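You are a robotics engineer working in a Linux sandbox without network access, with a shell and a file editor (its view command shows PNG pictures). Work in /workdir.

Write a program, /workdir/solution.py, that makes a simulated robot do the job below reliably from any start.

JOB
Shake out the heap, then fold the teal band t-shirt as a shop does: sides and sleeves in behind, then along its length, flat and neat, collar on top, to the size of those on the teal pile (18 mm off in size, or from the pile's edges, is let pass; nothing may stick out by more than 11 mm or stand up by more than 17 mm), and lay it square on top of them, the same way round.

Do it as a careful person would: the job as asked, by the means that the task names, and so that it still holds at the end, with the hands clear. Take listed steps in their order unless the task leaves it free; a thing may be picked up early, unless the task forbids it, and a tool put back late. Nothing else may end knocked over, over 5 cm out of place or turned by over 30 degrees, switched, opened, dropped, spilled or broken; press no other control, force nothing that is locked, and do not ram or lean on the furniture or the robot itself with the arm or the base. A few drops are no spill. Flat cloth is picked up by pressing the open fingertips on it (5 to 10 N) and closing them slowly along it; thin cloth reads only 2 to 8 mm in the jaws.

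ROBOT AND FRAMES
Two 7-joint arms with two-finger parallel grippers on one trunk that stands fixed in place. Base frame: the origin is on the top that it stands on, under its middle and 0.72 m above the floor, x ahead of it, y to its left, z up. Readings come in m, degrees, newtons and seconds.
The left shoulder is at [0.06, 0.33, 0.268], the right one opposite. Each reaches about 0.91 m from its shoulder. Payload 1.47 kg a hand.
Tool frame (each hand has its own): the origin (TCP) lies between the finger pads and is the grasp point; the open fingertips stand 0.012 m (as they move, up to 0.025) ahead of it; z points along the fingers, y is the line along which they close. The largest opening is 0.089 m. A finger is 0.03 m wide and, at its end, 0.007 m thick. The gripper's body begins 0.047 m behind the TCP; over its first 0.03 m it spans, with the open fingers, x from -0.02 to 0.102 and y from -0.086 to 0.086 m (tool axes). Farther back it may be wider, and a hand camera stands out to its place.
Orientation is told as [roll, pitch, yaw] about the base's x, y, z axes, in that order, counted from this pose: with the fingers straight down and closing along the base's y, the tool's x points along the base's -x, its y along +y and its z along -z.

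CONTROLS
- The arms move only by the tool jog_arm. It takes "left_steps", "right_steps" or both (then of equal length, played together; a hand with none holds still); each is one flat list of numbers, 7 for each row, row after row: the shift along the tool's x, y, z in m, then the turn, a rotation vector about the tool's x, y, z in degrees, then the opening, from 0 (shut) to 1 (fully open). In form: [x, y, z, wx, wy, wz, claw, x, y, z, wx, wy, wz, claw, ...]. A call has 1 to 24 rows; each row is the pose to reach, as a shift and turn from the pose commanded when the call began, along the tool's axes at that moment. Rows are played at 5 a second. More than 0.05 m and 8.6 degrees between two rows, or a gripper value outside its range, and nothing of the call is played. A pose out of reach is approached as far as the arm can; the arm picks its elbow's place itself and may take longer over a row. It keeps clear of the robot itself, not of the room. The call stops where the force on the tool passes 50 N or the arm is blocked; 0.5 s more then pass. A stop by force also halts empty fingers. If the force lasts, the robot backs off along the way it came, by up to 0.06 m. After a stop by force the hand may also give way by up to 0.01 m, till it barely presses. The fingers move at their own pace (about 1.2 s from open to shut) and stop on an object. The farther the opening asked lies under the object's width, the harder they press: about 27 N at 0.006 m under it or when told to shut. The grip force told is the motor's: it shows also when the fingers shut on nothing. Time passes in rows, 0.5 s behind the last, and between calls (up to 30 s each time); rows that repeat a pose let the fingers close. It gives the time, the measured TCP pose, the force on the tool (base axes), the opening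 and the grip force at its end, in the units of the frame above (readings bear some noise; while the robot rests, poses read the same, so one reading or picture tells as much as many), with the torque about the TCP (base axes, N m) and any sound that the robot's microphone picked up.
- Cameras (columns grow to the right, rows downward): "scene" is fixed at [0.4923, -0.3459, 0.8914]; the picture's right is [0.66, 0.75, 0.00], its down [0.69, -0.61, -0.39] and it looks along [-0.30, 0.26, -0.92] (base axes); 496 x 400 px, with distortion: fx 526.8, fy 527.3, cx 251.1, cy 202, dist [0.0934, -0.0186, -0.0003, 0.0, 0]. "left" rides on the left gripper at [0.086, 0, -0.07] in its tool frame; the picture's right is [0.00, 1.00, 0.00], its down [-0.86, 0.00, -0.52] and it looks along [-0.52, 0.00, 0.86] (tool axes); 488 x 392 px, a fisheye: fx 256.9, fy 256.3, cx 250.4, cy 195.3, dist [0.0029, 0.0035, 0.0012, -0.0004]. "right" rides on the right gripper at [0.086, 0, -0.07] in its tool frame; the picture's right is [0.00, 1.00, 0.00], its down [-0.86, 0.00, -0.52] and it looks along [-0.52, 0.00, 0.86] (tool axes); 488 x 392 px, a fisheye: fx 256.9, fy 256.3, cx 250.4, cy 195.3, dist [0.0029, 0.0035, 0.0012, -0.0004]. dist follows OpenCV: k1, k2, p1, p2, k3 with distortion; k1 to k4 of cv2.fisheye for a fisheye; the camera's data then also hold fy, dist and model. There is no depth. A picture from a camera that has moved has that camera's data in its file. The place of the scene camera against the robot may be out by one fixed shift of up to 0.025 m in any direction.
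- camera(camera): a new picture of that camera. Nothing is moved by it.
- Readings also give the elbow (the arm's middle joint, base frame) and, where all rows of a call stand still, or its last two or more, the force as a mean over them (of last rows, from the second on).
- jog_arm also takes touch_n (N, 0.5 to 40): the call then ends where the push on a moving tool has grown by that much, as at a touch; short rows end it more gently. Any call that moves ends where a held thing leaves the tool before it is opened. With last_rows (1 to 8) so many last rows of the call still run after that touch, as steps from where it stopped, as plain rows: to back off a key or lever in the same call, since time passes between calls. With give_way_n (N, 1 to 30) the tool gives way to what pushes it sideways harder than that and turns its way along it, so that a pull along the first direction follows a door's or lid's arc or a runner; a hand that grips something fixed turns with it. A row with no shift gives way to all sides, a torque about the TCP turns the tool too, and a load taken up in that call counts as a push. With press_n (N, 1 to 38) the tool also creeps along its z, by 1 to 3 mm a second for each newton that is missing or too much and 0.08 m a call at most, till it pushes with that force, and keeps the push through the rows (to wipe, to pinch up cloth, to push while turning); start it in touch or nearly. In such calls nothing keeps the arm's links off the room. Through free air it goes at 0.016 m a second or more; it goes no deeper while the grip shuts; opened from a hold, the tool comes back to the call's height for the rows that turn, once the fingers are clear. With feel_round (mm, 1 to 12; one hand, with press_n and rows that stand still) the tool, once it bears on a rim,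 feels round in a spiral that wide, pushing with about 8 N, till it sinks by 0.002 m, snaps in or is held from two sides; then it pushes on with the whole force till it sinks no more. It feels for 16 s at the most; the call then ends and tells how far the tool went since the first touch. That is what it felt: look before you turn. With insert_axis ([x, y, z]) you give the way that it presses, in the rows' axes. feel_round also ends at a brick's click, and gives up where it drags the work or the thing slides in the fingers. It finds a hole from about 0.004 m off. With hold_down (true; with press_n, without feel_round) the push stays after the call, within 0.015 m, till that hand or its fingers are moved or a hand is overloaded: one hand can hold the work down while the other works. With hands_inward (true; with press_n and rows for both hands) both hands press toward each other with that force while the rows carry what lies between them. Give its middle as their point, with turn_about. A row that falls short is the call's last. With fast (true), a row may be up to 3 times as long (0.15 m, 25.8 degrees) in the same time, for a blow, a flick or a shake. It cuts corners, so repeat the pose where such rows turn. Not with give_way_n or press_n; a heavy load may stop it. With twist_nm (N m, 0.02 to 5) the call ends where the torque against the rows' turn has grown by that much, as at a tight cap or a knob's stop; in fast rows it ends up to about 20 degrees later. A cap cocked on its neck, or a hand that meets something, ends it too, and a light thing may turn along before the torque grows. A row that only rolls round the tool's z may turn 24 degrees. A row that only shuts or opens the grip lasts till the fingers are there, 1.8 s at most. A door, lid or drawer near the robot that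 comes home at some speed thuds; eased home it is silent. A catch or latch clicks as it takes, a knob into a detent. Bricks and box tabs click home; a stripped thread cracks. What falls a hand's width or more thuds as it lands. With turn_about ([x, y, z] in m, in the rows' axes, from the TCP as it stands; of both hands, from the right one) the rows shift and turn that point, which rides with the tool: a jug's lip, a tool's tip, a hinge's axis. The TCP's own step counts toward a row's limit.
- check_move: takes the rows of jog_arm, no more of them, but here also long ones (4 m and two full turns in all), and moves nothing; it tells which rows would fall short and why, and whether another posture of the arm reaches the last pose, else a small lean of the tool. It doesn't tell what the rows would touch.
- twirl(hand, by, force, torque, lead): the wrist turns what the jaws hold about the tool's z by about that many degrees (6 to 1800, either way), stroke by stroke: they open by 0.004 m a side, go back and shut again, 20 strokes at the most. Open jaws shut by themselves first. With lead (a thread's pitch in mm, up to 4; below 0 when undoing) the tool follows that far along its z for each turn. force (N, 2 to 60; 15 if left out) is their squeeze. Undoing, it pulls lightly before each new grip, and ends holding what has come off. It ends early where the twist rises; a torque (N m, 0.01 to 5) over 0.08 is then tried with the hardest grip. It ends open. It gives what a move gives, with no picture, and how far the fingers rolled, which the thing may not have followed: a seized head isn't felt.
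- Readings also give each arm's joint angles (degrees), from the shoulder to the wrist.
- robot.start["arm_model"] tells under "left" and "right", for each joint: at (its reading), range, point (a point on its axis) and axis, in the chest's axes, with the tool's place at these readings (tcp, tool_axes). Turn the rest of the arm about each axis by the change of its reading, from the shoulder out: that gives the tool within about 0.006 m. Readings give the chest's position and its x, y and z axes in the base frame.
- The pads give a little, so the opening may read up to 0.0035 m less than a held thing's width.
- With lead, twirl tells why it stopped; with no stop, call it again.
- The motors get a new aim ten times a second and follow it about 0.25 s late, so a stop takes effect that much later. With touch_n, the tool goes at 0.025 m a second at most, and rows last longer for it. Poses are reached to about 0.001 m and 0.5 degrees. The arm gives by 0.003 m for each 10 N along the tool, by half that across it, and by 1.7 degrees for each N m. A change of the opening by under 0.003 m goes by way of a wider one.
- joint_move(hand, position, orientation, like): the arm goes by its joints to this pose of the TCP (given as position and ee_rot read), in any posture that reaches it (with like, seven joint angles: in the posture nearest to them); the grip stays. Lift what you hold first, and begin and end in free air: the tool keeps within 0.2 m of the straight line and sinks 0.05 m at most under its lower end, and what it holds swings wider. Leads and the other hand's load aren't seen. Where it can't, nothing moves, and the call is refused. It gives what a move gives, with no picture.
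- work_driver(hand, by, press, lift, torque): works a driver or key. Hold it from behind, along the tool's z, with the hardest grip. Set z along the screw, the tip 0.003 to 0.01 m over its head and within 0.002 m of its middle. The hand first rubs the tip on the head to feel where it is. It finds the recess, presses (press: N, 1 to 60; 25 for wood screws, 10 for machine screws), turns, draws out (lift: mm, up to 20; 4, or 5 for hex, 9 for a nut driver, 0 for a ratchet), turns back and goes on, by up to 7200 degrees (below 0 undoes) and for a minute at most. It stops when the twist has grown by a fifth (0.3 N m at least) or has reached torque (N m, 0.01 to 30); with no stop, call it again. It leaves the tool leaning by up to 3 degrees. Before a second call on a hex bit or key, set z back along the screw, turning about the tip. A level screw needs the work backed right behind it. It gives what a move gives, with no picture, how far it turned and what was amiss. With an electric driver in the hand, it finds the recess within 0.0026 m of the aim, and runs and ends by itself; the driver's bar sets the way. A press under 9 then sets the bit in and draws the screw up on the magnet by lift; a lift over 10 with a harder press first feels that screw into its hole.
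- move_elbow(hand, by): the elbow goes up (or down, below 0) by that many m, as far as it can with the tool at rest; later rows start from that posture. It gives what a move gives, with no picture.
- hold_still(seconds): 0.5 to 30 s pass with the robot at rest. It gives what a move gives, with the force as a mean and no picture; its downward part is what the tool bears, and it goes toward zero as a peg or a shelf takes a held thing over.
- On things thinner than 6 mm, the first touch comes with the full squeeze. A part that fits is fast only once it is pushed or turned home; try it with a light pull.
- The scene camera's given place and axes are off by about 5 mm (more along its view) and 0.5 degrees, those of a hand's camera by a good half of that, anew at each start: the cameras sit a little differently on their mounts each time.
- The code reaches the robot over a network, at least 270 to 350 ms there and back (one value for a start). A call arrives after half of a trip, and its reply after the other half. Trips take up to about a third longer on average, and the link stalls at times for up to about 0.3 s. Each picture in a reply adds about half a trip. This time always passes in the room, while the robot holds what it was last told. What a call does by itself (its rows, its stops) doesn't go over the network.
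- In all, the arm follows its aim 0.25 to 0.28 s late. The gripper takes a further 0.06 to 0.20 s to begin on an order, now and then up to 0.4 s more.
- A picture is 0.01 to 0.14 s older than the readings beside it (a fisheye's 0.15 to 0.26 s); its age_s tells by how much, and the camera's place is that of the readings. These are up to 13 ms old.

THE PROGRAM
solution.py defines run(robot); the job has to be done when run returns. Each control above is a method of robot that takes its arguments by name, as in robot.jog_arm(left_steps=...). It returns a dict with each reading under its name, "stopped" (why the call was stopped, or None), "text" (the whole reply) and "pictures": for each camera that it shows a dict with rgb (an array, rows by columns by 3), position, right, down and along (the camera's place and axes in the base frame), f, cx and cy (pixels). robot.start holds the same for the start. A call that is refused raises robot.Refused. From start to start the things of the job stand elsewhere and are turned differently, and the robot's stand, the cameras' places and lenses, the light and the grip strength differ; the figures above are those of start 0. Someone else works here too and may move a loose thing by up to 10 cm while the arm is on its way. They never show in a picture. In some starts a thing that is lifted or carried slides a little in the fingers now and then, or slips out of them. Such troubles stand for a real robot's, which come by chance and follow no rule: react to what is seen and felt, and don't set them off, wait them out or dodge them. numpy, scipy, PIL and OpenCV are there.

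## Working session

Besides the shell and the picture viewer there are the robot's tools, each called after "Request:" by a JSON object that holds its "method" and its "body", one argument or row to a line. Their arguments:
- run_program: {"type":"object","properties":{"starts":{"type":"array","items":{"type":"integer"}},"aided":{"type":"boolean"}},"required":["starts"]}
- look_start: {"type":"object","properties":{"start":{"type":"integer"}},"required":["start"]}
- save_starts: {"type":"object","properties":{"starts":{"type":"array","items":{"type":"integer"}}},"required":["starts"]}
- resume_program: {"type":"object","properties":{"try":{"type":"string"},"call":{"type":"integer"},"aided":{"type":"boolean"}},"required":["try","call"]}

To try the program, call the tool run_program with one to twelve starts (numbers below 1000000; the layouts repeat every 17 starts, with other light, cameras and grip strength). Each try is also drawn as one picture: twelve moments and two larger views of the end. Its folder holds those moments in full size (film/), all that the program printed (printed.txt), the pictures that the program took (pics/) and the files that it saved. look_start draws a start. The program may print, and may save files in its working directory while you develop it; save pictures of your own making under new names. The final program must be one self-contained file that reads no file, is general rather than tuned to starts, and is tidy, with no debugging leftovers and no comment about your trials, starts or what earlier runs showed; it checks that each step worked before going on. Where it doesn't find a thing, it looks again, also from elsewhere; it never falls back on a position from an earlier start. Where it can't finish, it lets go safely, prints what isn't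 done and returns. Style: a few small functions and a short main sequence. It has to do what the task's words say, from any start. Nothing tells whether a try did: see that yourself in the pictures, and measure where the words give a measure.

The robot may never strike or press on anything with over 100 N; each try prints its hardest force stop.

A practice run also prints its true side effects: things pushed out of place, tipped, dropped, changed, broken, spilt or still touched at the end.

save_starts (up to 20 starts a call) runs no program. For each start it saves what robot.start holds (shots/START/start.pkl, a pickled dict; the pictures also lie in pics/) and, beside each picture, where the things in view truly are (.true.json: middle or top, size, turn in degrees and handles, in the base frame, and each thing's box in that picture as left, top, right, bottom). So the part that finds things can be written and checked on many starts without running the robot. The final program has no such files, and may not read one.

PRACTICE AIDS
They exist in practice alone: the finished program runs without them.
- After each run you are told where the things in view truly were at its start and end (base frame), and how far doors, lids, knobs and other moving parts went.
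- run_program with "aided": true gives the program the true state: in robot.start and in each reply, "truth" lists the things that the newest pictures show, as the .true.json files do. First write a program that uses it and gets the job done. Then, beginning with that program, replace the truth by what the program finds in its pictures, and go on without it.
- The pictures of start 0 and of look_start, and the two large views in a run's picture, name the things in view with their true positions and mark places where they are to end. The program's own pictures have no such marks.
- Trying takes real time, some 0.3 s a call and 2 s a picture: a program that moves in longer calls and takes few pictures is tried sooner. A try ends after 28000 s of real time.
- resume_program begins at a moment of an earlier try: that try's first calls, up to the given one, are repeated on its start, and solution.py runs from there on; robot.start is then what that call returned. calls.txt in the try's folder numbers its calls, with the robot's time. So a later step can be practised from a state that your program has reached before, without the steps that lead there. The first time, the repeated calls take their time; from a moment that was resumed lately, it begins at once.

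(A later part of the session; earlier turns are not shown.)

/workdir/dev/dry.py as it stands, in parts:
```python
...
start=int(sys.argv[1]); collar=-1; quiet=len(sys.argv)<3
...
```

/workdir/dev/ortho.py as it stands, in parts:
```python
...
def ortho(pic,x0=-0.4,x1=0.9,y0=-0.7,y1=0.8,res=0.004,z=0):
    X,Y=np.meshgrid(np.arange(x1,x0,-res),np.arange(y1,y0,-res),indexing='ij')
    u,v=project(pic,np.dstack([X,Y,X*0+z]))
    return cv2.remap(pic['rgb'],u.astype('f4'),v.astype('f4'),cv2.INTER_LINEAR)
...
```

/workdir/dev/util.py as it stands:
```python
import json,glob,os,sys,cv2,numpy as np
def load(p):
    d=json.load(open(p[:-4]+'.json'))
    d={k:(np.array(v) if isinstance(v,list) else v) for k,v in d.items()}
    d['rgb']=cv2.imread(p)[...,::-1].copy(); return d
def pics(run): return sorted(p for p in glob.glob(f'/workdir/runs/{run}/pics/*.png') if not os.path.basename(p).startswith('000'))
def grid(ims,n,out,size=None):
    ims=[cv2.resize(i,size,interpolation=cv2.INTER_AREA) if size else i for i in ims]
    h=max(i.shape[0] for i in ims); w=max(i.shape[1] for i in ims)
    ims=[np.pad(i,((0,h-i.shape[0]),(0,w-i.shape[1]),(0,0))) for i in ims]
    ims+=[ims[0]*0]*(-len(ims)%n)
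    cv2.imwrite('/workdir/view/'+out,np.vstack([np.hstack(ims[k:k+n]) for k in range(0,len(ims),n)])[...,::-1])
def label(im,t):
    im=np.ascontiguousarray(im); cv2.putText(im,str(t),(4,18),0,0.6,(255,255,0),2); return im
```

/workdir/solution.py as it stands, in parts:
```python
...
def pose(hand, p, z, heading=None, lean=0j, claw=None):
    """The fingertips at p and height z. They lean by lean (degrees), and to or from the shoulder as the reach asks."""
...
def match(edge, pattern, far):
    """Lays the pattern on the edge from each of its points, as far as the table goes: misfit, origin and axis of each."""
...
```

View /workdir/view/a.png

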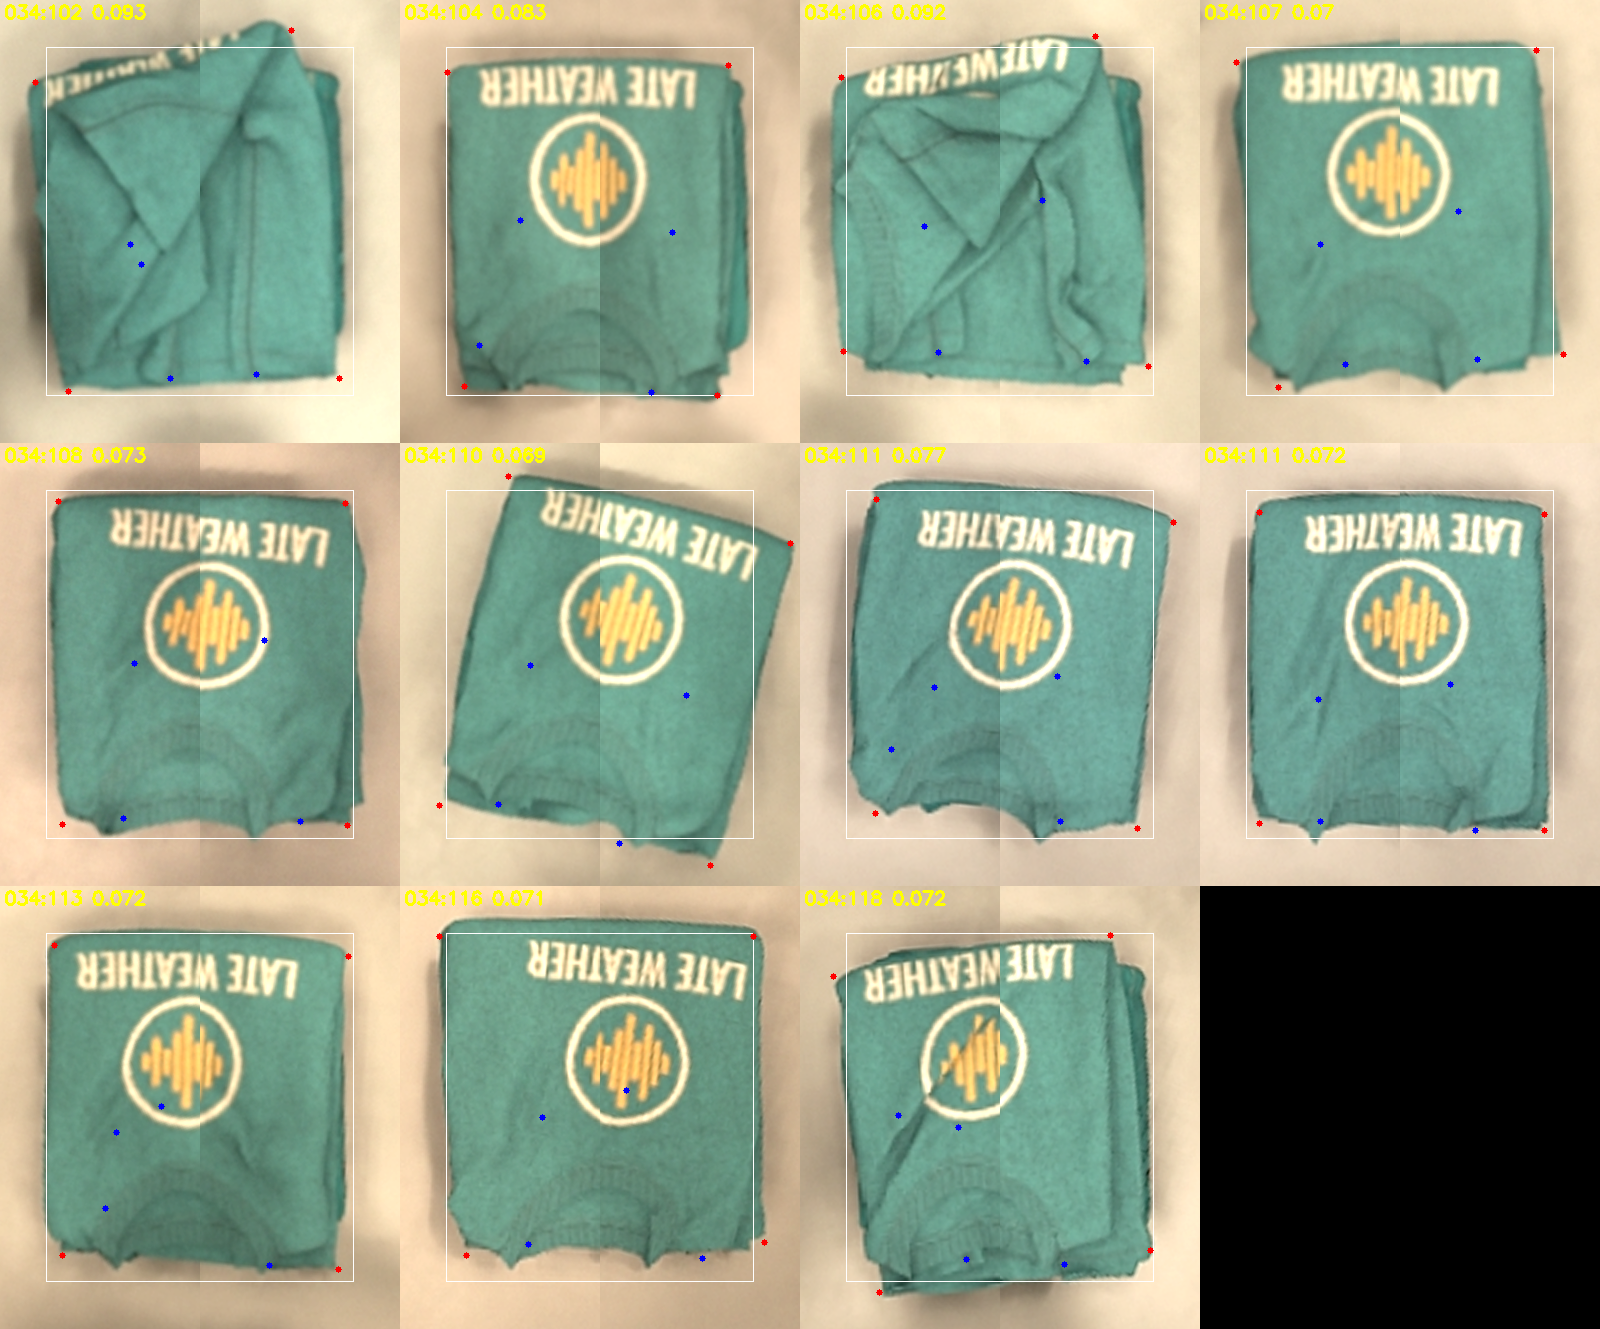

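```bash
cd /workdir; export OMP_NUM_THREADS=1 OPENBLAS_NUM_THREADS=1; cat dev/lg.py; for s in 102 104 106 107 108 110 111 113 114 116 118; do echo "== $s"; python - $s <<'E'
import sys,re
L=open(f'/workdir/runs/034_start{sys.argv[1]}/log.txt').read().split('\n')
for i,l in enumerate(L):
    if l.startswith('STRIP'): print(l[:200])
    if l.startswith('PACKET'):
        print(l[:200])
        n=0
        for m in L[i+1:i+30]:
            if 'jog_arm' in m and ' R ' in m:
                n+=1
                if n<=4: print('    ',re.sub(r' q\[[^\]]*\]','',m)[8:200])
            if m.startswith('  area') or m.startswith('SETB'): print('    ',m)
E
done
```

```text
import sys,re
run,s,a,b=sys.argv[1:5]; n=0
for l in open(f'/workdir/runs/{run}_start{s}/log.txt'):
    m=re.search(r'#(\d+)',l)
    if m: n=int(m[1])
    if int(a)<=n<=int(b) and not l.startswith(('ROOM','     truth')) and ' camera' not in l:
        l=re.sub(r'^  \[.*?\] |jog_arm |stopped in |the push on the tool.*?asked|; the commanded.*?one|np.complex128|np.float64','',l.rstrip())
        if len(sys.argv)<6: l=re.sub(r' q\[.*?\]','',l)
        print(re.sub(r'(\d\.\d{3})\d+',r'\1',l).replace(', ',',')[:260])
== 102
STRIP {'centre': (0.3226-0.1238j), 'axis': (0.0175+0.9998j), 'length': 0.4757, 'width': 0.196} beyond 0.0066 fill 0.973 False [198, 196, 196, 194, 190, 184, 178]
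PACKET {'centre': (0.3224-0.0706j), 'axis': (0.0349+0.9994j), 'length': 0.2449, 'width': 0.1966} beyond 0.0012 fill 0.978 False [190, 197, 197, 197, 195, 196, 194]
      t=289.0 #111 jog_arm 6   L [0.406, -0.1748, 0.0266] F[1.2, -0.9, 2.4] w60.6 R [0.2326, -0.1677, 0.0285] F[-0.1, 0.5, 4.5] w61.4
      t=293.1 #112 jog_arm 11   L [0.4074, -0.1575, 0.0299] F[-1.1, 0.7, 6.4] w7.2 R [0.2375, -0.1457, 0.0312] F[0.1, -1.6, 11.5] w4.6
      t=295.3 #113 jog_arm 6   L [0.4087, -0.1068, 0.1237] F[-0.5, 0.0, 0.2] w6.7 R [0.2321, -0.1023, 0.1238] F[1.1, -0.2, -0.3] w4.6
      t=297.4 #114 jog_arm 6   L [0.4134, 0.0268, 0.26] F[-0.2, 0.4, -0.3] w6.7 R [0.2376, 0.0325, 0.258] F[0.1, -0.2, 0.6] w4.6
       area None
       area 0.033
STRIP {'centre': (0.3189-0.1217j), 'axis': 1j, 'length': 0.4756, 'width': 0.1937} beyond 0.0068 fill 0.979 False [192, 194, 194, 190, 188, 186, 180]
PACKET {'centre': (0.312-0.075j), 'axis': 1j, 'length': 0.25, 'width': 0.2} beyond 0.0000 fill 0.965 False [187, 194, 198, 198, 200, 200, 197]
      t=720.5 #277 jog_arm 6   L [0.3996, -0.1766, 0.0274] F[0.7, 0.8, 1.6] w61.5 R [0.2268, -0.1756, 0.0292] F[-1.4, 0.9, 6.6] w61.3
      t=724.2 #278 jog_arm 11   L [0.4001, -0.1586, 0.0311] F[-0.6, -0.2, 7.9] w8.3 R [0.2295, -0.1538, 0.0318] F[-1.4, -0.3, 13.1] w6.6
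      t=726.4 #279 jog_arm 6   L [0.4, -0.1102, 0.1263] F[-0.4, -0.4, -0.8] w7.6 R [0.2225, -0.1117, 0.1253] F[0.9, -0.2, -0.2] w6.0
      t=729.3 #280 jog_arm 6   L [0.4071, 0.0282, 0.2598] F[-0.9, 0.1, 0.3] w7.6 R [0.2304, 0.0297, 0.26] F[-0.1, 0.2, -0.8] w6.0
       area None
       area 0.0392
     SETBACK the hands did not get hold of both halves
== 104
STRIP {'centre': (0.3135-0.1544j), 'axis': (-0.0262+0.9997j), 'length': 0.4802, 'width': 0.191} beyond 0.0067 fill 0.985 False [191, 192, 188, 189, 186, 188, 188]
PACKET {'centre': (0.311-0.071j), 'axis': 1j, 'length': 0.246, 'width': 0.194} beyond 0.0000 fill 0.975 False [185, 192, 194, 194, 194, 192, 188]
      t=275.9 #111 jog_arm 6   L [0.3973, -0.1722, 0.028] F[-1.2, 0.7, 2.4] w61.2 R [0.2249, -0.168, 0.0284] F[-2.1, 0.3, 6.2] w61.0
      t=279.4 #112 jog_arm 11   L [0.3984, -0.1559, 0.0317] F[-0.2, -1.3, 8.8] w7.3 R [0.2278, -0.1489, 0.0316] F[-1.1, -0.6, 11.1] w6.6
      t=281.4 #113 jog_arm 6   L [0.3971, -0.1053, 0.124] F[-0.7, 0.2, -0.5] w6.1 R [0.2204, -0.1066, 0.124] F[1.3, 0.5, 0.2] w4.4
      t=283.5 #114 jog_arm 6   L [0.3966, 0.0309, 0.259] F[-1.5, 0.1, -0.6] w6.1 R [0.22, 0.0302, 0.2599] F[0.7, 0.7, -0.3] w4.4
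       area None
       area 0.0204
== 106
STRIP {'centre': (0.3264-0.2051j), 'axis': (-0.0262+0.9997j), 'length': 0.4764, 'width': 0.2015} beyond 0.0077 fill 0.972 False [198, 199, 200, 200, 196, 194, 187]
PACKET {'centre': (0.308-0.073j), 'axis': 1j, 'length': 0.246, 'width': 0.208} beyond 0.0000 fill 0.975 False [197, 204, 204, 208, 208, 208, 206]
      t=338.6 #129 jog_arm 6   L [0.3974, -0.1772, 0.0281] F[0.1, -0.3, 0.9] w60.8 R [0.2241, -0.1725, 0.0298] F[-1.0, 1.5, 6.8] w62.2
      t=342.6 #130 jog_arm 11   L [0.3967, -0.1588, 0.0303] F[0.3, 1.0, 6.4] w5.8 R [0.2272, -0.1536, 0.0332] F[2.0, -3.3, 14.4] w4.9
      t=345.4 #131 jog_arm 6   L [0.3955, -0.1116, 0.1249] F[-0.2, -0.6, 0.3] w5.0 R [0.2191, -0.1105, 0.1254] F[0.5, 0.5, -0.1] w3.8
      t=348.2 #132 jog_arm 6   L [0.4066, 0.0244, 0.261] F[-0.8, -0.4, 0.0] w5.0 R [0.231, 0.0232, 0.2593] F[-0.7, 0.1, 1.2] w3.8
       area None
       area 0.0322
== 107
STRIP {'centre': (0.3586-0.0672j), 'axis': (0.0349+0.9994j), 'length': 0.4771, 'width': 0.2028} beyond 0.0071 fill 0.979 False [196, 202, 201, 201, 200, 201, 197]
PACKET {'centre': (0.3422-0.082j), 'axis': (0.0262+0.9997j), 'length': 0.2484, 'width': 0.2159} beyond 0.0013 fill 0.959 False [191, 216, 216, 216, 216, 216, 213]
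      t=473.3 #184 jog_arm 6   L [0.427, -0.1878, 0.0272] F[-0.7, 0.4, 2.2] w61.0 R [0.2529, -0.1821, 0.0278] F[0.0, -0.4, 4.8] w60.9
      t=477.3 #185 jog_arm 11   L [0.4279, -0.1697, 0.0311] F[-1.8, -0.3, 8.3] w7.5 R [0.2571, -0.1624, 0.0317] F[-0.1, -2.3, 14.4] w6.7
      t=480.1 #186 jog_arm 6   L [0.4305, -0.1226, 0.1237] F[0.6, -0.1, 0.2] w6.9 R [0.2535, -0.1168, 0.124] F[0.1, 0.2, 0.6] w5.7
      t=482.2 #187 jog_arm 6   L [0.4496, 0.0275, 0.2583] F[-0.3, -0.2, -0.4] w6.9 R [0.2726, 0.0306, 0.2561] F[0.2, 0.6, -1.2] w5.7
       area None
       area 0.0249
== 108
STRIP {'centre': (0.3633-0.0873j), 'axis': (0.0436+0.999j), 'length': 0.4736, 'width': 0.2027} beyond 0.0058 fill 0.983 False [194, 202, 205, 198, 200, 201, 201]
PACKET {'centre': (0.3632-0.0755j), 'axis': (0.0523+0.9986j), 'length': 0.2516, 'width': 0.2147} beyond 0.0013 fill 0.964 False [194, 211, 213, 215, 216, 216, 212]
      t=370.1 #143 jog_arm 6   L [0.444, -0.1852, 0.0263] F[0.9, -0.4, 2.5] w61.3 R [0.2693, -0.1759, 0.0273] F[0.3, 0.0, 0.9] w60.8
      t=373.6 #144 jog_arm 11   L [0.4458, -0.1685, 0.0294] F[-1.3, 0.2, 5.8] w8.0 R [0.2732, -0.1564, 0.0303] F[1.0, -1.1, 11.1] w7.8
      t=376.3 #145 jog_arm 6   L [0.4468, -0.1208, 0.1235] F[-1.3, -0.7, 0.4] w6.8 R [0.2717, -0.1097, 0.1254] F[0.2, 0.2, 0.5] w6.2
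      t=378.4 #146 jog_arm 6   L [0.4567, 0.0258, 0.2581] F[-0.1, -0.4, 0.0] w6.8 R [0.2807, 0.034, 0.2617] F[1.3, 0.4, -0.5] w6.2
       area None
       area 0.0159
== 110
STRIP {'centre': (0.3556-0.0592j), 'axis': (0.0175+0.9998j), 'length': 0.4793, 'width': 0.2011} beyond 0.0063 fill 0.985 False [200, 202, 200, 200, 198, 195, 194]
PACKET {'centre': (0.351-0.0767j), 'axis': (0.0175+0.9998j), 'length': 0.2454, 'width': 0.2077} beyond 0.0009 fill 0.979 False [198, 206, 208, 208, 208, 207, 206]
      t=866.2 #329 jog_arm 6   L [0.4354, -0.1822, 0.0266] F[0.0, 0.0, 3.2] w60.8 R [0.2605, -0.1756, 0.0271] F[-1.0, 0.1, 2.2] w61.4
      t=874.6 #330 jog_arm 11   L [0.4366, -0.1637, 0.0304] F[0.7, 0.8, 8.4] w7.3 R [0.2642, -0.1579, 0.0299] F[-0.4, -2.5, 9.0] w4.6
      t=877.4 #331 jog_arm 6   L [0.4371, -0.1176, 0.1225] F[-0.6, -0.5, -0.3] w4.7 R [0.2614, -0.1113, 0.1242] F[1.1, 0.2, 0.2] w4.6
      t=879.6 #332 jog_arm 6   L [0.4448, 0.0274, 0.2602] F[0.4, 0.4, 0.0] w4.7 R [0.2681, 0.0313, 0.2608] F[1.3, 0.9, -0.4] w4.6
       area None
       area 0.0207
== 111
STRIP {'centre': (0.3584-0.0736j), 'axis': (0.0262+0.9997j), 'length': 0.4723, 'width': 0.2026} beyond 0.0065 fill 0.977 False [200, 206, 202, 198, 198, 194, 192]
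PACKET {'centre': (0.3554-0.0785j), 'axis': (0.061+0.9981j), 'length': 0.2495, 'width': 0.2056} beyond 0.0014 fill 0.966 False [189, 204, 206, 207, 205, 205, 202]
      t=320.8 #127 jog_arm 6   L [0.4364, -0.1876, 0.0282] F[-1.1, 0.2, 2.8] w61.1 R [0.2619, -0.1759, 0.0274] F[0.3, 1.0, 1.7] w60.6
      t=324.3 #128 jog_arm 11   L [0.4364, -0.1699, 0.0319] F[-0.4, -1.5, 7.7] w7.3 R [0.2671, -0.1534, 0.0313] F[0.9, -0.5, 11.1] w7.9
      t=327.1 #129 jog_arm 6   L [0.4373, -0.1205, 0.1239] F[0.0, -0.1, -0.1] w6.5 R [0.2637, -0.1082, 0.124] F[0.5, 0.8, -0.7] w7.4
      t=329.1 #130 jog_arm 6   L [0.4471, 0.0253, 0.2585] F[-1.2, -0.4, -0.7] w6.5 R [0.2755, 0.0348, 0.2601] F[-0.3, -0.4, -0.2] w7.4
       area None
       area 0.0224
STRIP {'centre': (0.3626-0.0728j), 'axis': (0.0349+0.9994j), 'length': 0.4701, 'width': 0.1999} beyond 0.0054 fill 0.983 False [192, 202, 199, 199, 198, 198, 193]
PACKET {'centre': (0.3553-0.0743j), 'axis': (0.061+0.9981j), 'length': 0.2462, 'width': 0.2076} beyond 0.0013 fill 0.963 False [189, 204, 208, 209, 209, 206, 203]
      t=821.8 #319 jog_arm 6   L [0.4368, -0.1793, 0.0279] F[-1.0, 0.5, 1.8] w61.1 R [0.2597, -0.1673, 0.0274] F[-0.3, -0.8, 1.5] w60.8
      t=825.7 #320 jog_arm 11   L [0.4376, -0.1598, 0.0302] F[-0.8, 0.2, 5.4] w7.7 R [0.2658, -0.147, 0.0306] F[-0.7, 0.4, 11.1] w8.1
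      t=828.5 #321 jog_arm 6   L [0.4392, -0.1129, 0.1234] F[0.2, 0.3, -1.3] w7.8 R [0.2621, -0.1016, 0.1254] F[0.4, 1.1, -0.4] w7.1
      t=830.5 #322 jog_arm 6   L [0.454, 0.0222, 0.26] F[-0.2, 1.3, -0.5] w7.8 R [0.2789, 0.0354, 0.2592] F[-0.3, 0.1, -0.1] w7.1
       area None
       area 0.026
== 113
STRIP {'centre': (0.3165-0.1166j), 'axis': (0.0087+1j), 'length': 0.4773, 'width': 0.2} beyond 0.0058 fill 0.970 False [200, 201, 198, 198, 192, 188, 184]
PACKET {'centre': (0.3057-0.0724j), 'axis': (0.0262+0.9997j), 'length': 0.2484, 'width': 0.2017} beyond 0.0009 fill 0.972 False [193, 200, 202, 200, 202, 202, 197]
      t=301.6 #127 jog_arm 6   L [0.3916, -0.1796, 0.0275] F[-1.0, -0.2, 3.0] w60.7 R [0.2202, -0.1684, 0.0277] F[-0.3, 1.4, 6.7] w61.8
      t=305.4 #128 jog_arm 11   L [0.3922, -0.1609, 0.0306] F[-0.1, -0.7, 8.0] w5.9 R [0.2228, -0.1486, 0.0313] F[0.1, -2.4, 11.6] w6.7
      t=308.1 #129 jog_arm 6   L [0.3921, -0.1108, 0.125] F[-0.2, -0.1, -0.6] w5.6 R [0.2172, -0.1083, 0.1244] F[0.6, 0.1, -0.4] w4.3
      t=310.3 #130 jog_arm 6   L [0.4047, 0.0266, 0.2599] F[-1.1, 0.2, -0.4] w5.6 R [0.2305, 0.0313, 0.2602] F[-0.1, -0.1, -0.1] w4.3
       area None
       area 0.0219
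== 114
STRIP {'centre': (0.3199-0.1531j), 'axis': (-0.0262+0.9997j), 'length': 0.4797, 'width': 0.194} beyond 0.0059 fill 0.985 False [192, 191, 189, 191, 194, 194, 193]
PACKET {'centre': (0.3152-0.072j), 'axis': 1j, 'length': 0.248, 'width': 0.2023} beyond 0.0017 fill 0.978 False [191, 202, 204, 202, 202, 200, 198]
      t=332.4 #127 jog_arm 6   L [0.4039, -0.1759, 0.027] F[0.2, 0.2, 2.6] w61.3 R [0.2324, -0.1713, 0.0284] F[0.4, 0.8, 5.1] w61.7
      t=336.3 #128 jog_arm 11   L [0.4044, -0.1567, 0.0303] F[-0.2, 0.2, 8.0] w8.5 R [0.235, -0.1506, 0.0317] F[-0.9, 1.4, 13.6] w4.8
      t=339.1 #129 jog_arm 6   L [0.402, -0.1102, 0.124] F[-0.2, 0.2, -0.4] w7.8 R [0.2271, -0.1097, 0.1247] F[0.6, 0.5, -1.0] w4.4
      t=341.4 #130 jog_arm 6   L [0.4026, 0.0269, 0.2621] F[-0.6, -0.8, 0.2] w7.8 R [0.2276, 0.0301, 0.2593] F[-0.2, -0.2, -0.1] w4.4
       area None
       area 0.0383
     SETBACK the hands did not get hold of both halves
== 116
STRIP {'centre': (0.3648-0.1007j), 'axis': (0.0349+0.9994j), 'length': 0.4746, 'width': 0.2077} beyond 0.0089 fill 0.974 False [200, 210, 207, 204, 201, 199, 197]
PACKET {'centre': (0.3683-0.0737j), 'axis': (0.1045+0.9945j), 'length': 0.2535, 'width': 0.2197} beyond 0.0017 fill 0.960 False [197, 215, 218, 219, 220, 222, 219]
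      t=502.0 #200 jog_arm 6   L [0.4425, -0.1896, 0.027] F[-0.6, 0.6, 2.4] w61.2 R [0.2685, -0.1711, 0.0271] F[0.3, 0.0, 2.5] w60.7
      t=510.3 #201 jog_arm 11   L [0.4452, -0.1716, 0.0306] F[-0.2, -0.7, 6.6] w6.5 R [0.274, -0.1496, 0.0308] F[-0.5, 1.4, 11.2] w7.7
      t=512.4 #202 jog_arm 6   L [0.4472, -0.1227, 0.1239] F[-0.8, -1.3, -0.1] w5.1 R [0.273, -0.1051, 0.1244] F[-0.1, 0.0, -0.9] w6.6
      t=515.2 #203 jog_arm 6   L [0.4559, 0.0195, 0.2601] F[0.0, 0.4, 0.1] w5.1 R [0.282, 0.0396, 0.2582] F[0.6, -0.1, 0.7] w6.6
       area None
       area 0.0221
== 118
STRIP {'centre': (0.3185-0.211j), 'axis': (-0.0087+1j), 'length': 0.4784, 'width': 0.1936} beyond 0.0075 fill 0.972 False [188, 191, 190, 190, 189, 188, 191]
PACKET {'centre': (0.3213-0.0801j), 'axis': 1j, 'length': 0.2398, 'width': 0.2027} beyond 0.0013 fill 0.973 False [190, 196, 198, 200, 202, 204, 202]
      t=323.9 #127 jog_arm 6   L [0.4069, -0.1831, 0.0274] F[0.1, 0.5, 0.7] w61.0 R [0.2328, -0.1791, 0.0281] F[-1.9, 1.3, 6.7] w61.1
      t=327.7 #128 jog_arm 11   L [0.4067, -0.166, 0.0305] F[-0.5, -0.3, 5.7] w6.3 R [0.2361, -0.1597, 0.0311] F[-0.3, -1.7, 15.8] w6.4
      t=329.8 #129 jog_arm 6   L [0.4055, -0.1157, 0.1244] F[-0.9, 0.4, -0.6] w5.0 R [0.2287, -0.1173, 0.1242] F[0.1, -0.2, 0.3] w5.3
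      t=332.0 #130 jog_arm 6   L [0.4056, 0.0197, 0.2595] F[-0.5, 0.5, -0.4] w5.0 R [0.2282, 0.0196, 0.2585] F[0.8, -0.4, -0.4] w5.3
       area None
       area 0.0213
STRIP {'centre': (0.3212-0.2122j), 'axis': (-0.0349+0.9994j), 'length': 0.4745, 'width': 0.194} beyond 0.0065 fill 0.982 False [188, 189, 189, 191, 193, 194, 194]
PACKET {'centre': (0.304-0.073j), 'axis': 1j, 'length': 0.234, 'width': 0.204} beyond 0.0000 fill 0.980 False [204, 204, 204, 201, 200, 198, 196]
      t=876.3 #344 jog_arm 6   L [0.3926, -0.1792, 0.0266] F[0.8, 0.5, 2.2] w61.0 R [0.2207, -0.1734, 0.0288] F[-1.3, 1.3, 8.0] w62.1
      t=884.1 #345 jog_arm 11   L [0.3933, -0.162, 0.0298] F[0.8, -0.9, 7.3] w7.4 R [0.2232, -0.1556, 0.0319] F[-0.4, -4.5, 14.8] w7.3
      t=886.7 #346 jog_arm 6   L [0.3923, -0.1492, 0.0416] F[0.1, 0.2, 0.0] w5.5 R [0.2188, -0.1498, 0.0384] F[0.2, 0.0, -0.1] w6.1 right hand out of reach, approached as far as the arm can: row 2 
     SETBACK the left hand fell short
      t=890.9 #348 jog_arm 2   R [0.2216, -0.1521, 0.0776] F[0.5, 0.6, 0.5] w35.3
```

```bash
cd /workdir; export OMP_NUM_THREADS=1 OPENBLAS_NUM_THREADS=1; cat dev/fin.py; cat dev/tailpics.py
```

```text
import sys,re; sys.path[:0]=['/workdir/dev','/workdir']
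from util import *
import solution as S
def px(z): c=(S.CORNER-z)/S.CELL; return np.array([c.imag,c.real]).T
ims=[]
for s in sys.argv[2:]:
    run=f'{sys.argv[1]}_start{s}'; ps=pics(run); k=-1; row=[]; pile=None
    for l in open(f'/workdir/runs/{run}/log.txt'):
        if ' camera ' in l: k+=1
        if l.startswith('  pile'): pile=eval(l[7:])
        m=re.match(r'(STRIP|PACKET|STACK) (\{.*?\})',l)
        if m:
            b=eval(m[2]); z={'STRIP':.007,'PACKET':.016,'STACK':.055}[m[1]]; x,y=px(b['centre']).astype(int); w=135 if m[1]=='STRIP' else 85
            for kk in ([k-1,k] if m[1]=='STACK' else [k]):
                im=(255*(S.from_above(load(ps[kk]),z)/255.)**0.7).astype('u1'); im=cv2.resize(im[y-85:y+85,x-w:x+w],None,fx=2.5,fy=2.5,interpolation=cv2.INTER_CUBIC)
                for bb,col in [(b,(255,0,0))]+([(pile,(255,255,255))] if m[1]=='STACK' else []):
                    c=np.array([1+1j,1-1j,-1-1j,-1+1j])/2; c=bb['centre']+bb['axis']*(c.real*bb['length']+1j*c.imag*bb['width'])
                    cv2.polylines(im,[((px(c)-[x-w,y-85]+.3)*2.5).astype('i4')],1,col,1)
                if m[1]=='STRIP' and row: ims.append(np.hstack(row)); row=[]
                row.append(label(im,'%s %s %.0fx%.0f'%(s,m[1],b['length']*1e3,b['width']*1e3)))
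    if row: ims.append(np.hstack(row))
if not os.environ.get('ALL'): ims=[i for i in ims if i.shape[1]>700]
grid(ims,1,'a.png')
"""The pictures from STRIP on, one row for each start."""
import sys; sys.path[:0]=['/workdir/dev']
from util import *
rows=[]; W=int(os.environ.get('W',300))
for s in sys.argv[2:]:
    run=f'{sys.argv[1]}_start{s}'; ps=pics(run); k=-1; first=None
    for l in open(f'/workdir/runs/{run}/log.txt'):
        if ' camera ' in l: k+=1
        if l.startswith('STRIP'): first=k
    pick=[first+int(j) for j in os.environ.get('K','1,2,3,5,7,8').split(',')]
    rows.append([label(cv2.resize((255*(cv2.imread(ps[j])[...,::-1]/255.)**0.7).astype('u1'),(W,W*392//488),interpolation=cv2.INTER_AREA),s+':'+os.path.basename(ps[j])[:5]) if j<len(ps) else np.zeros((W*392//488,W,3),'u1') for j in pick])
grid([i for r in rows for i in r],len(rows[0]),'a.png')
```

```bash
cd /workdir; export OMP_NUM_THREADS=1 OPENBLAS_NUM_THREADS=1; cat > dev/grips.py <<'E'
"""Packet seen from above with the places of the two grips."""
import sys,re; sys.path[:0]=['/workdir/dev','/workdir']
from util import *
import solution as S
ims=[]
for d in sorted(glob.glob(f'/workdir/runs/{sys.argv[1]}_start*'),key=lambda s:int(s.split('start')[1])):
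    run=os.path.basename(d); ps=pics(run); k=-1; L=open(d+'/log.txt').read().split('\n'); truth=None
    for i,l in enumerate(L):
        if ' camera ' in l: k+=1
        if l.startswith('     truth'): truth=eval(l[10:])
        if l.startswith('PACKET'):
            b=eval(re.match(r'PACKET (\{.*?\})',l)[1]); c=b['centre']-0.06j
            G=c+(0.13+0.09j-0.0007*(np.arange(372)[:,None]+1j*np.arange(260)))
            px=lambda z:(int(((0.13+0.09j-(z-c))/0.0007).imag),int(((0.13+0.09j-(z-c))/0.0007).real))
            im=ortho(load(ps[k]),G,0.012).astype(float); im=np.ascontiguousarray((255*np.clip(im/np.percentile(im,60)*.55,0,1)).astype('u1'))
            two=[m for m in L[i+1:i+30] if 'jog_arm' in m and ' R ' in m and ' L ' in m][:4]
            ws=re.findall(r' w(\d+\.\d)',two[-1])
            for h in re.findall(r'[LR] (\[.*?\])',two[0]):
                p=eval(h); z=complex(*p[:2])
                for s in (1,-1): cv2.line(im,px(z+0.015+s*0.0305j),px(z-0.015+s*0.0305j),(255,0,0),1)
            if truth:
                for p in truth['own_corners']: cv2.circle(im,px(complex(*p[:2])),3,(0,0,255),-1)
            ims.append(label(im,run[9:]+' '+' '.join(ws)))
grid(ims,7,'a.png')
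E
grep -n "def ortho" dev/*.py; sed -i 's/from util import \*/from height import */' dev/grips.py; python dev/grips.py 034
```

```text
dev/height.py:4:def ortho(pic,G,z):
dev/lib1.py:136:def ortho(pic, z=0.0):
dev/ortho.py:15:def ortho(pic,x0=-0.4,x1=0.9,y0=-0.7,y1=0.8,res=0.004,z=0):
```

View /workdir/view/a.png

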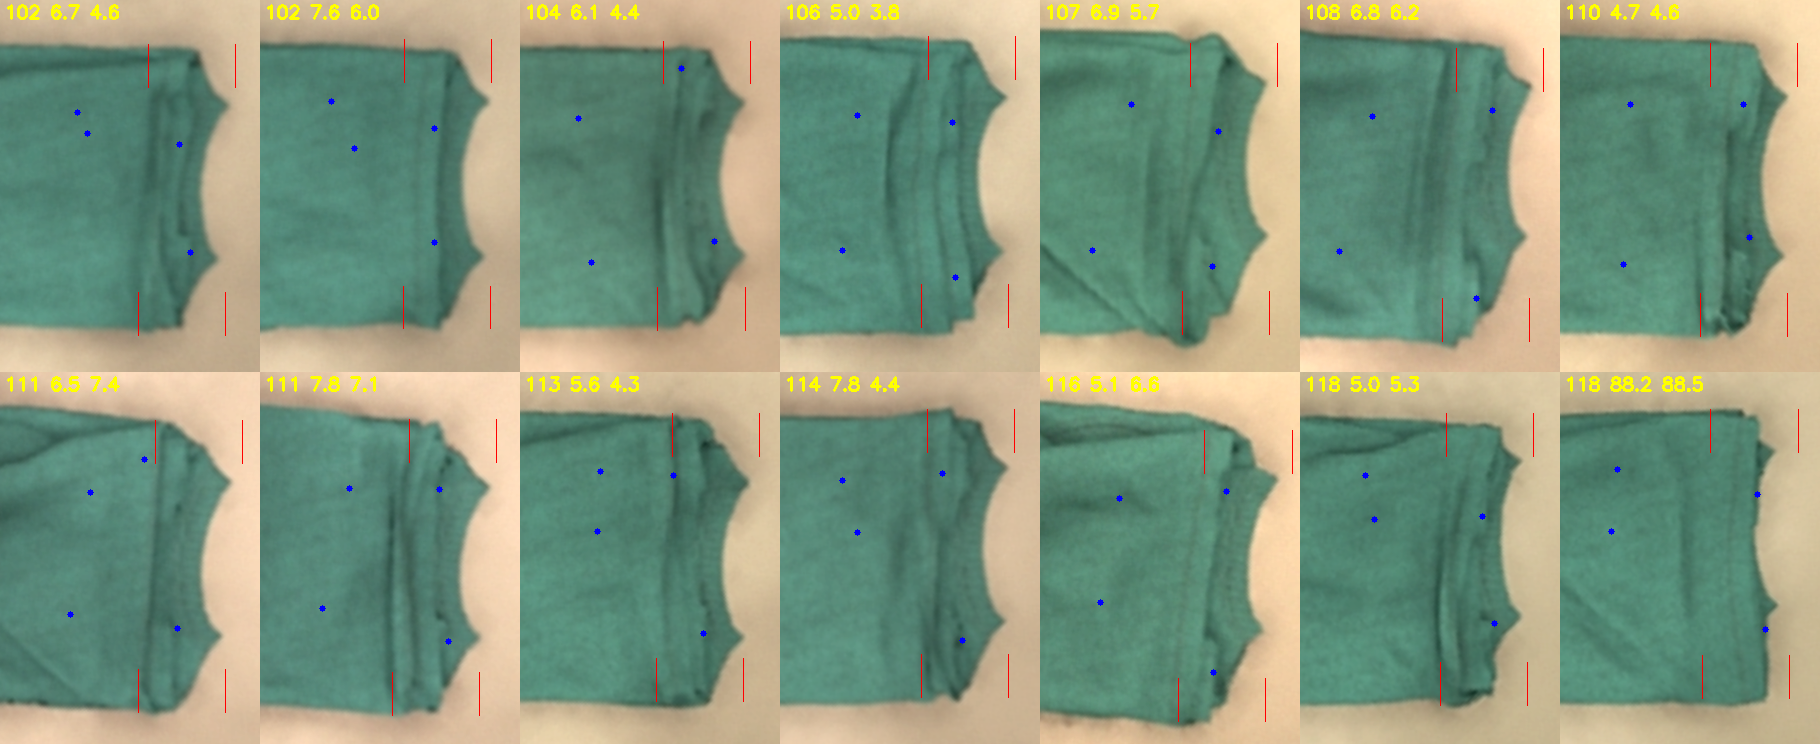

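```bash
cd /workdir; export OMP_NUM_THREADS=1 OPENBLAS_NUM_THREADS=1; python dev/lg.py 034 106 126 133 q; python dev/lg.py 034 118 341 347 q;  python dev/lg.py 034 108 141 146 q; python - <<'E'
import pickle,glob,numpy as np
s=pickle.load(open(sorted(glob.glob('/workdir/shots/*/start.pkl'))[0],'rb'))
m=s['arm_model']['right']
print(m)
import solution as S
for p in (0.225-0.17j,0.255-0.18j,0.27-0.175j,0.228-0.10j,0.26-0.12j):
  out=[]
  for gap in (0.061,0.04,0.025,0.012):
    lean=np.arcsin(0.006/(gap+0.007)); mid=p+1j*(0.061-gap)/2
    at,r,_=S.pose('right',mid,0.002,1,np.degrees(lean)*1j)
    z=r.apply([0,0,1]); out.append('%.0f:(%.0f,%.0f)'%(np.degrees(lean),np.degrees(np.arcsin(z[0])),np.degrees(np.arcsin(z[1]))))
  print(p,out)
E
ls dev; sed -n 1,80p dev/dry.py
```

```text
  pile {'centre': (0.358+0.212j),'axis': (0.963+0.267j),'length': 0.239,'width': 0.21,'print': (0.013-0.004j)}
t=333.7 #127 joint_move    R [0.222,-0.124,0.165] F[-0.2,0.6,-0.1] w88.7 q[-10,-55,51,154,42,80,12]
t=336.1 #128 joint_move    L [0.395,-0.126,0.165] F[-0.4,-0.4,0.0] w88.9 q[54,25,1,94,-4,66,56]
t=338.6 #129 6   L [0.397,-0.177,0.028] F[0.1,-0.3,0.9] w60.8 q[56,44,1,87,-4,54,60] R [0.224,-0.172,0.029] F[-1.0,1.5,6.8] w62.2 q[2,-23,50,171,39,36,14]
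t=342.6 #130 11   L [0.396,-0.158,0.030] F[0.3,1.0,6.4] w5.8 q[60,50,-2,74,-9,71,63] R [0.227,-0.153,0.033] F[2.0,-3.3,14.4] w4.9 q[6,-20,42,171,50,34,2]
t=345.4 #131 6   L [0.395,-0.111,0.124] F[-0.2,-0.6,0.3] w5.0 q[50,22,3,105,-1,52,54] R [0.219,-0.110,0.125] F[0.5,0.5,-0.1] w3.8 q[12,-42,44,162,34,56,26]
t=348.2 #132 6   L [0.406,0.024,0.261] F[-0.8,-0.4,0.0] w5.0 q[42,-2,-1,114,0,68,41] R [0.231,0.023,0.259] F[-0.7,0.1,1.2] w3.8 q[3,-28,52,127,23,73,43]
  area None
  pile {'centre': (0.317+0.205j),'axis': (0.970-0.241j),'length': 0.239,'width': 0.21,'print': (0.014-0.004j)}
t=870.6 #342 joint_move    R [0.218,-0.127,0.166] F[0.3,0.2,0.4] w88.8 q[-10,-55,51,154,41,81,11]
t=873.9 #343 joint_move    L [0.391,-0.129,0.167] F[-0.3,0.3,0.5] w88.8 q[54,25,2,94,-4,66,57]
t=876.3 #344 6   L [0.392,-0.179,0.026] F[0.8,0.5,2.2] w61.0 q[56,44,2,87,-5,54,61] R [0.220,-0.173,0.028] F[-1.3,1.3,8.0] w62.1 q[1,-23,50,171,38,37,14]
t=884.1 #345 11   L [0.393,-0.162,0.029] F[0.8,-0.9,7.3] w7.4 q[60,51,-1,73,-9,72,64] R [0.223,-0.155,0.031] F[-0.4,-4.5,14.8] w7.3 q[5,-21,43,171,49,35,3]
t=886.7 #346 6   L [0.392,-0.149,0.041] F[0.1,0.2,0.0] w5.5 q[55,39,2,93,-6,54,60] R [0.218,-0.149,0.038] F[0.2,0.0,-0.1] w6.1 q[8,-26,48,172,47,35,11] right hand out of reach,approached as far as the arm can: row 2 (row 2: the arm would meet the robot's body;
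SETBACK the left hand fell short
t=889.1 #347 2   L [0.390,-0.153,0.081] F[-0.1,0.1,0.0] w35.3 q[55,35,2,91,-5,59,60]
t=364.6 #141 joint_move    R [0.271,-0.127,0.165] F[0.1,0.0,-0.1] w89.0 q[-9,-50,47,157,42,66,11]
t=367.7 #142 joint_move    L [0.448,-0.136,0.167] F[1.6,0.5,0.8] w88.6 q[50,33,2,81,-5,70,50]
t=370.1 #143 6   L [0.444,-0.185,0.026] F[0.9,-0.4,2.5] w61.3 q[53,51,2,75,-6,59,54] R [0.269,-0.175,0.027] F[0.3,0.0,0.9] w60.8 q[-5,-18,51,171,47,24,4]
t=373.6 #144 11   L [0.445,-0.168,0.029] F[-1.3,0.2,5.8] w8.0 q[57,59,-2,59,-10,77,56] R [0.273,-0.156,0.030] F[1.0,-1.1,11.1] w7.8 q[0,-14,41,169,64,25,-15]
t=376.3 #145 6   L [0.446,-0.120,0.123] F[-1.3,-0.7,0.4] w6.8 q[46,30,4,94,-2,56,48] R [0.271,-0.109,0.125] F[0.2,0.2,0.5] w6.2 q[-2,-34,49,156,33,53,23]
t=378.4 #146 6   L [0.456,0.025,0.258] F[-0.1,-0.4,0.0] w6.8 q[37,5,1,106,0,69,34] R [0.280,0.034,0.261] F[1.3,0.4,-0.5] w6.2 q[-12,-23,62,121,22,72,43]
{'at': [-53.17, -35.09, 19.69, 124.5, 11.16, 89.01, 142.97], 'range': [[-175.0, 175.0], [-116.0, 118.0], [-175.0, 175.0], [-3.0, 181.0], [-175.0, 175.0], [-95.0, 178.0], [-175.0, 175.0]], 'point': [[0.06, -0.33, 0.0], [0.06, -0.33, 0.0], [-0.041, -0.1952, 0.2398], [-0.0026, -0.217, 0.2682], [0.2808, -0.4121, 0.3383], [0.2808, -0.4121, 0.3383], [0.3415, -0.4579, 0.2413]], 'axis': [[0.0, 0.0, 1.0], [0.8004, 0.5994, 0.0], [-0.3446, 0.4602, 0.8182], [0.5884, 0.785, -0.1937], [0.798, -0.6024, -0.0174], [0.6025, 0.7981, -0.0002], [-0.0002, -0.0001, -1.0]], 'slides': [False, False, False, False, False, False, False], 'tcp': [0.3414, -0.4579, 0.0915], 'tool_axes': [[-1.0, 0.0004, 0.0002], [0.0004, 1.0, -0.0001], [-0.0002, -0.0001, -1.0]]}
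(0.225-0.17j) ['5:(-5,0)', '7:(-5,2)', '11:(-5,5)', '18:(-8,9)']
(0.255-0.18j) ['5:(-2,3)', '7:(-2,5)', '11:(-3,8)', '18:(-5,14)']
(0.27-0.175j) ['5:(-0,5)', '7:(0,7)', '11:(-1,10)', '18:(-2,16)']
(0.228-0.1j) ['5:(0,5)', '7:(0,7)', '11:(0,11)', '18:(-1,18)']
(0.26-0.12j) ['5:(0,5)', '7:(0,7)', '11:(0,11)', '18:(0,18)']
acts.py
big.py
brief.py
build.sh
c1.py
cal2.py
cal3.py
chair.py
crop.py
data.py
dry.py
ev.py
fake.py
fin.py
grips.py
height.py
holds.py
ink.py
kin.py
last.py
lg.py
lib0.py
lib1.py
m1.py
m2.py
mont.py
orth.py
ortho.py
ov.py
pbox.py
pile_t.py
pinches.py
seq.py
sheet.py
spans.py
src_tuck
src_v019
src_v022
src_v023
src_v024
src_v032
states.py
stk.py
sub.py
tail.py
tailpics.py
top.py
util.py
x1.py
x2.py
x3.py
x4.py
zoom.py
zz_exp.py
import sys,os; sys.path[:0]=['/workdir/dev','/workdir']
os.environ['START']=sys.argv[1]
import numpy as np, cv2, fake, solution as S
LAY = {0:(.54,-.43,.367+.267j,93),1:(.645,-.37,.412+.301j,95),2:(.595,-.43,.372+.262j,76),4:(.6,-.53,.358+.209j,105),5:(.64,-.38,.417+.356j,111),6:(.635,-.37,.423+.336j,74),7:(.69,-.43,.455+.29j,80),8:(.64,-.37,.441+.349j,82),9:(.74,-.37,.54+.341j,106),10:(.69,-.43,.544+.263j,107),11:(.55,-.43,.317+.296j,74),12:(.55,-.43,.345+.251j,99),13:(.74,-.37,.541+.345j,107),14:(.74,-.37,.557+.3j,97),15:(.74,-.38,.536+.32j,111),16:(.545,-.48,.319+.206j,75)}
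start=int(sys.argv[1]); collar=-1; quiet=len(sys.argv)<3
far,right,pc,yaw=LAY[start%17]; pa=np.exp(1j*np.radians(yaw-90))
half=np.r_[S.TOP_EDGE[4:],0.19+0.174j,S.HEM,0.48]
fold=np.array([0.015,0.011+0.03j,S.NECK,0.008+0.07j,0.023+0.1j,0.48+0.1j,0.48])
def shape(a,b,x,y,ink=True,collar=-1):
    ax=-1j*collar; P=np.r_[a,b.conj()[::-1]]; P=P if (1j*ax).real>0 else P.conj()
    return x+1j*y+(P-0.24)*ax, ink and x+1j*y+(0.15-0.24)*ax
state={'k':-1,'stack':False}
def shapes(m):
    circ=np.exp(1j*np.linspace(0,6.28,20))
    x=np.clip(far-.38,.225,.27)+.105
    return [(far-.13-.2j+0.1*circ,None),(0.38+1j*m+0.06*circ.real+0.15j*circ.imag,None),(0.38+1j*(m-.05)+0.06*circ.real+0.18j*circ.imag,None),
      (np.array([.22+.25j,.27-.25j,.51+.05j])+1j*m,None), shape(half,half,0.37,m,collar=1), shape(half,half,0.37,m), shape(half,fold,x,m,None), shape(fold,fold,x,m-.0135,None),
      shape(fold,fold,x,min(m+.25,.06),None),(x+1j*min(m+.25,.06)-.12j+np.array([.105+.12j,.105-.095j,.055-.12j,-.055-.12j,-.105-.095j,-.105+.12j]),None)]
def paint(xy):
    z=xy[...,0]+1j*xy[...,1]; im=np.zeros(z.shape+(3,),'u1'); im[:]=(110,75,45)
    im[(z.real<far)&(z.imag>right)]=(165,145,120)
    cam=complex(*state['cam'][:2]); h=0.055 if state['stack'] else 0.035
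    l=(cam+(z-cam)*(1-h/state['cam'][2])-pc)/pa; im[(abs(l.real)<.122)&(abs(l.imag)<.1075)]=(58,94,80) if state['stack'] else (42,88,75); im[abs(l-.04)<.03]=(220,180,100)
    if 0<=state['k']<10 and not state['stack']:
        P,ink=shapes(state['m'])[min(state['k'],9)]; m=np.zeros(S.GRID.shape,'u1'); c=(S.CORNER-P)/S.CELL
        cv2.fillPoly(m,[np.c_[c.imag,c.real].round().astype('i4')],1); im[S.inside(m,z)>0]=(58,94,80)
        if ink: im[abs(z-ink)<.03]=(220,180,100)
    return im
fs=S.find_shirt
def find(arms,room,*a,**k):
    state['k']+=1; state['m']=room.middle; return fs(arms,room,*a,**k)
S.find_shirt=find
S.hook('pat_flat',lambda *a:state.update(stack=True))
if os.environ.get('GAP'): S.hook('brush_off',lambda *a:print('gap',rb.n,fake.gap(rb.q).round(3),rb.q['left'].round(),rb.q['right'].round()),lambda *a:print('gap',rb.n,fake.gap(rb.q).round(3),rb.q['left'].round(),rb.q['right'].round()))
class F(fake.Fake):
    def jog_arm(s,**k):
        if 'touch_n' in k:
            for h in s.p:
                if h+'_steps' in k: k[h+'_steps']=k[h+'_steps'][:14]
            r=super().jog_arm(**k); r['stopped']='the force on the tool changed by as much as was asked'; return r
        return super().jog_arm(**k)
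    def camera(s,camera):
        if camera!='scene': state['cam']=s.p[camera]+s.R[camera].apply([.086,0,-.07])
        return super().camera(camera)
    def out(s,**k):
        r=super().out(**k); r['text']=''; r['stopped']=None; r['truth']=[]
        for h in s.p:
            if abs(s.q[h][6])>165: print('  !! J7',h,s.n,s.q[h].round())
        return r
if quiet: S.say=lambda *a: None if str(a[0]).startswith(('  [','SEEN','ROOM','  ')) else print(*[x for x in a if isinstance(x,str)],'call',rb.n,'t',round(rb.r['time']))
S.LAST_ATTEMPT=1
if os.environ.get('EXP'): state['k']=6
rb=F(start%17,fake.painter(paint)); S.run(rb); print('time',rb.r['time'])
```

```bash
cd /workdir; export OMP_NUM_THREADS=1 OPENBLAS_NUM_THREADS=1; grep -n "^  pile" runs/034_start110/log.txt | cut -c1-120; for s in 104 107 108 111 113 116 118; do echo $s $(grep "truth" runs/034_start$s/log.txt | grep -o "top_z': [0-9.]*" | tail -8 | cut -c8- | tr '\n' ' '); grep "^STACK" runs/034_start$s/log.txt | cut -c1-230;  grep "^  pile" runs/034_start$s/log.txt | tail -1; done; H=1 N=6 python dev/top.py 034_start104 034_start113 034_start111 034_start107
```

```text
11:  pile {'centre': (0.4458+0.3457j), 'axis': (0.989-0.1478j), 'length': 0.239, 'width': 0.21, 'print': (0.0127-0.0036j
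415:  pile {'centre': (0.4372+0.3439j), 'axis': (0.9511-0.309j), 'length': 0.239, 'width': 0.21, 'print': (0.0122-0.0034
104 0.039 0.039 0.26 0.26 0.088 0.088 0.083 0.083
STACK {'centre': (0.3686+0.269j), 'axis': (0.9724-0.2334j), 'length': 0.2355, 'width': 0.2008} beyond 0.0009 fill 0.974 (0.0099+0.0056j) [187, 195, 198, 201, 201, 201, 200]
  pile {'centre': (0.3711+0.2615j), 'axis': (0.9703-0.2419j), 'length': 0.239, 'width': 0.21, 'print': (0.0129-0.0032j)}
107 0.05 0.05 0.259 0.26 0.088 0.077 0.07 0.07
STACK {'centre': (0.4201+0.3601j), 'axis': (0.9171+0.3987j), 'length': 0.2366, 'width': 0.2133} beyond 0.0005 fill 0.973 (0.0046+0.0065j) [209, 213, 213, 214, 213, 211, 205]
  pile {'centre': (0.4179+0.3589j), 'axis': (0.9304+0.3665j), 'length': 0.239, 'width': 0.21, 'print': (0.013-0.0048j)}
108 0.043 0.043 0.269 0.269 0.088 0.077 0.073 0.073
STACK {'centre': (0.4218+0.3308j), 'axis': (0.9613-0.2756j), 'length': 0.2364, 'width': 0.2138} beyond 0.0021 fill 0.973 (0.004+0.0012j) [201, 208, 211, 214, 216, 216, 207]
  pile {'centre': (0.4283+0.3336j), 'axis': (0.9588-0.284j), 'length': 0.239, 'width': 0.21, 'print': (0.0128-0.0034j)}
111 0.04 0.04 0.266 0.266 0.091 0.082 0.072 0.072
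STACK {'centre': (0.545+0.3413j), 'axis': (0.9877+0.1564j), 'length': 0.2401, 'width': 0.2115} beyond 0.0011 fill 0.965 (-0.0125-0.001j) [198, 205, 210, 213, 213, 212, 207]
STACK {'centre': (0.5396+0.3433j), 'axis': (0.9588+0.284j), 'length': 0.2368, 'width': 0.2063} beyond 0.0008 fill 0.980 (0.007-0.0049j) [199, 206, 207, 207, 206, 204, 200]
  pile {'centre': (0.5472+0.3459j), 'axis': (0.9588+0.284j), 'length': 0.239, 'width': 0.21, 'print': (0.0135-0.0046j)}
113 0.047 0.047 0.261 0.26 0.087 0.079 0.072 0.072
STACK {'centre': (0.3244+0.2995j), 'axis': (0.9511-0.309j), 'length': 0.2341, 'width': 0.2059} beyond 0.0005 fill 0.987 (0.0016+0.0111j) [198, 204, 206, 206, 206, 206, 205]
  pile {'centre': (0.3208+0.2975j), 'axis': (0.9613-0.2756j), 'length': 0.239, 'width': 0.21, 'print': (0.0131-0.0032j)}
116 0.048 0.048 0.255 0.255 0.083 0.08 0.071 0.071
STACK {'centre': (0.5687+0.2994j), 'axis': (0.9925+0.1219j), 'length': 0.2402, 'width': 0.2234} beyond 0.0016 fill 0.976 (-0.0063-0.0153j) [209, 221, 223, 225, 225, 223, 218]
  pile {'centre': (0.5647+0.3025j), 'axis': (0.9903+0.1392j), 'length': 0.239, 'width': 0.21, 'print': (0.0142-0.0047j)}
118 0.033 0.028 0.022 0.037 0.26 0.054 0.052 0.052
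STACK {'centre': (0.3133+0.2123j), 'axis': (0.989-0.1478j), 'length': 0.2366, 'width': 0.2035} beyond 0.0015 fill 0.985 (0.0186+0.012j) [197, 201, 203, 204, 205, 203, 198]
  pile {'centre': (0.3178+0.2058j), 'axis': (0.9703-0.2419j), 'length': 0.239, 'width': 0.21, 'print': (0.0142-0.0047j)}
```

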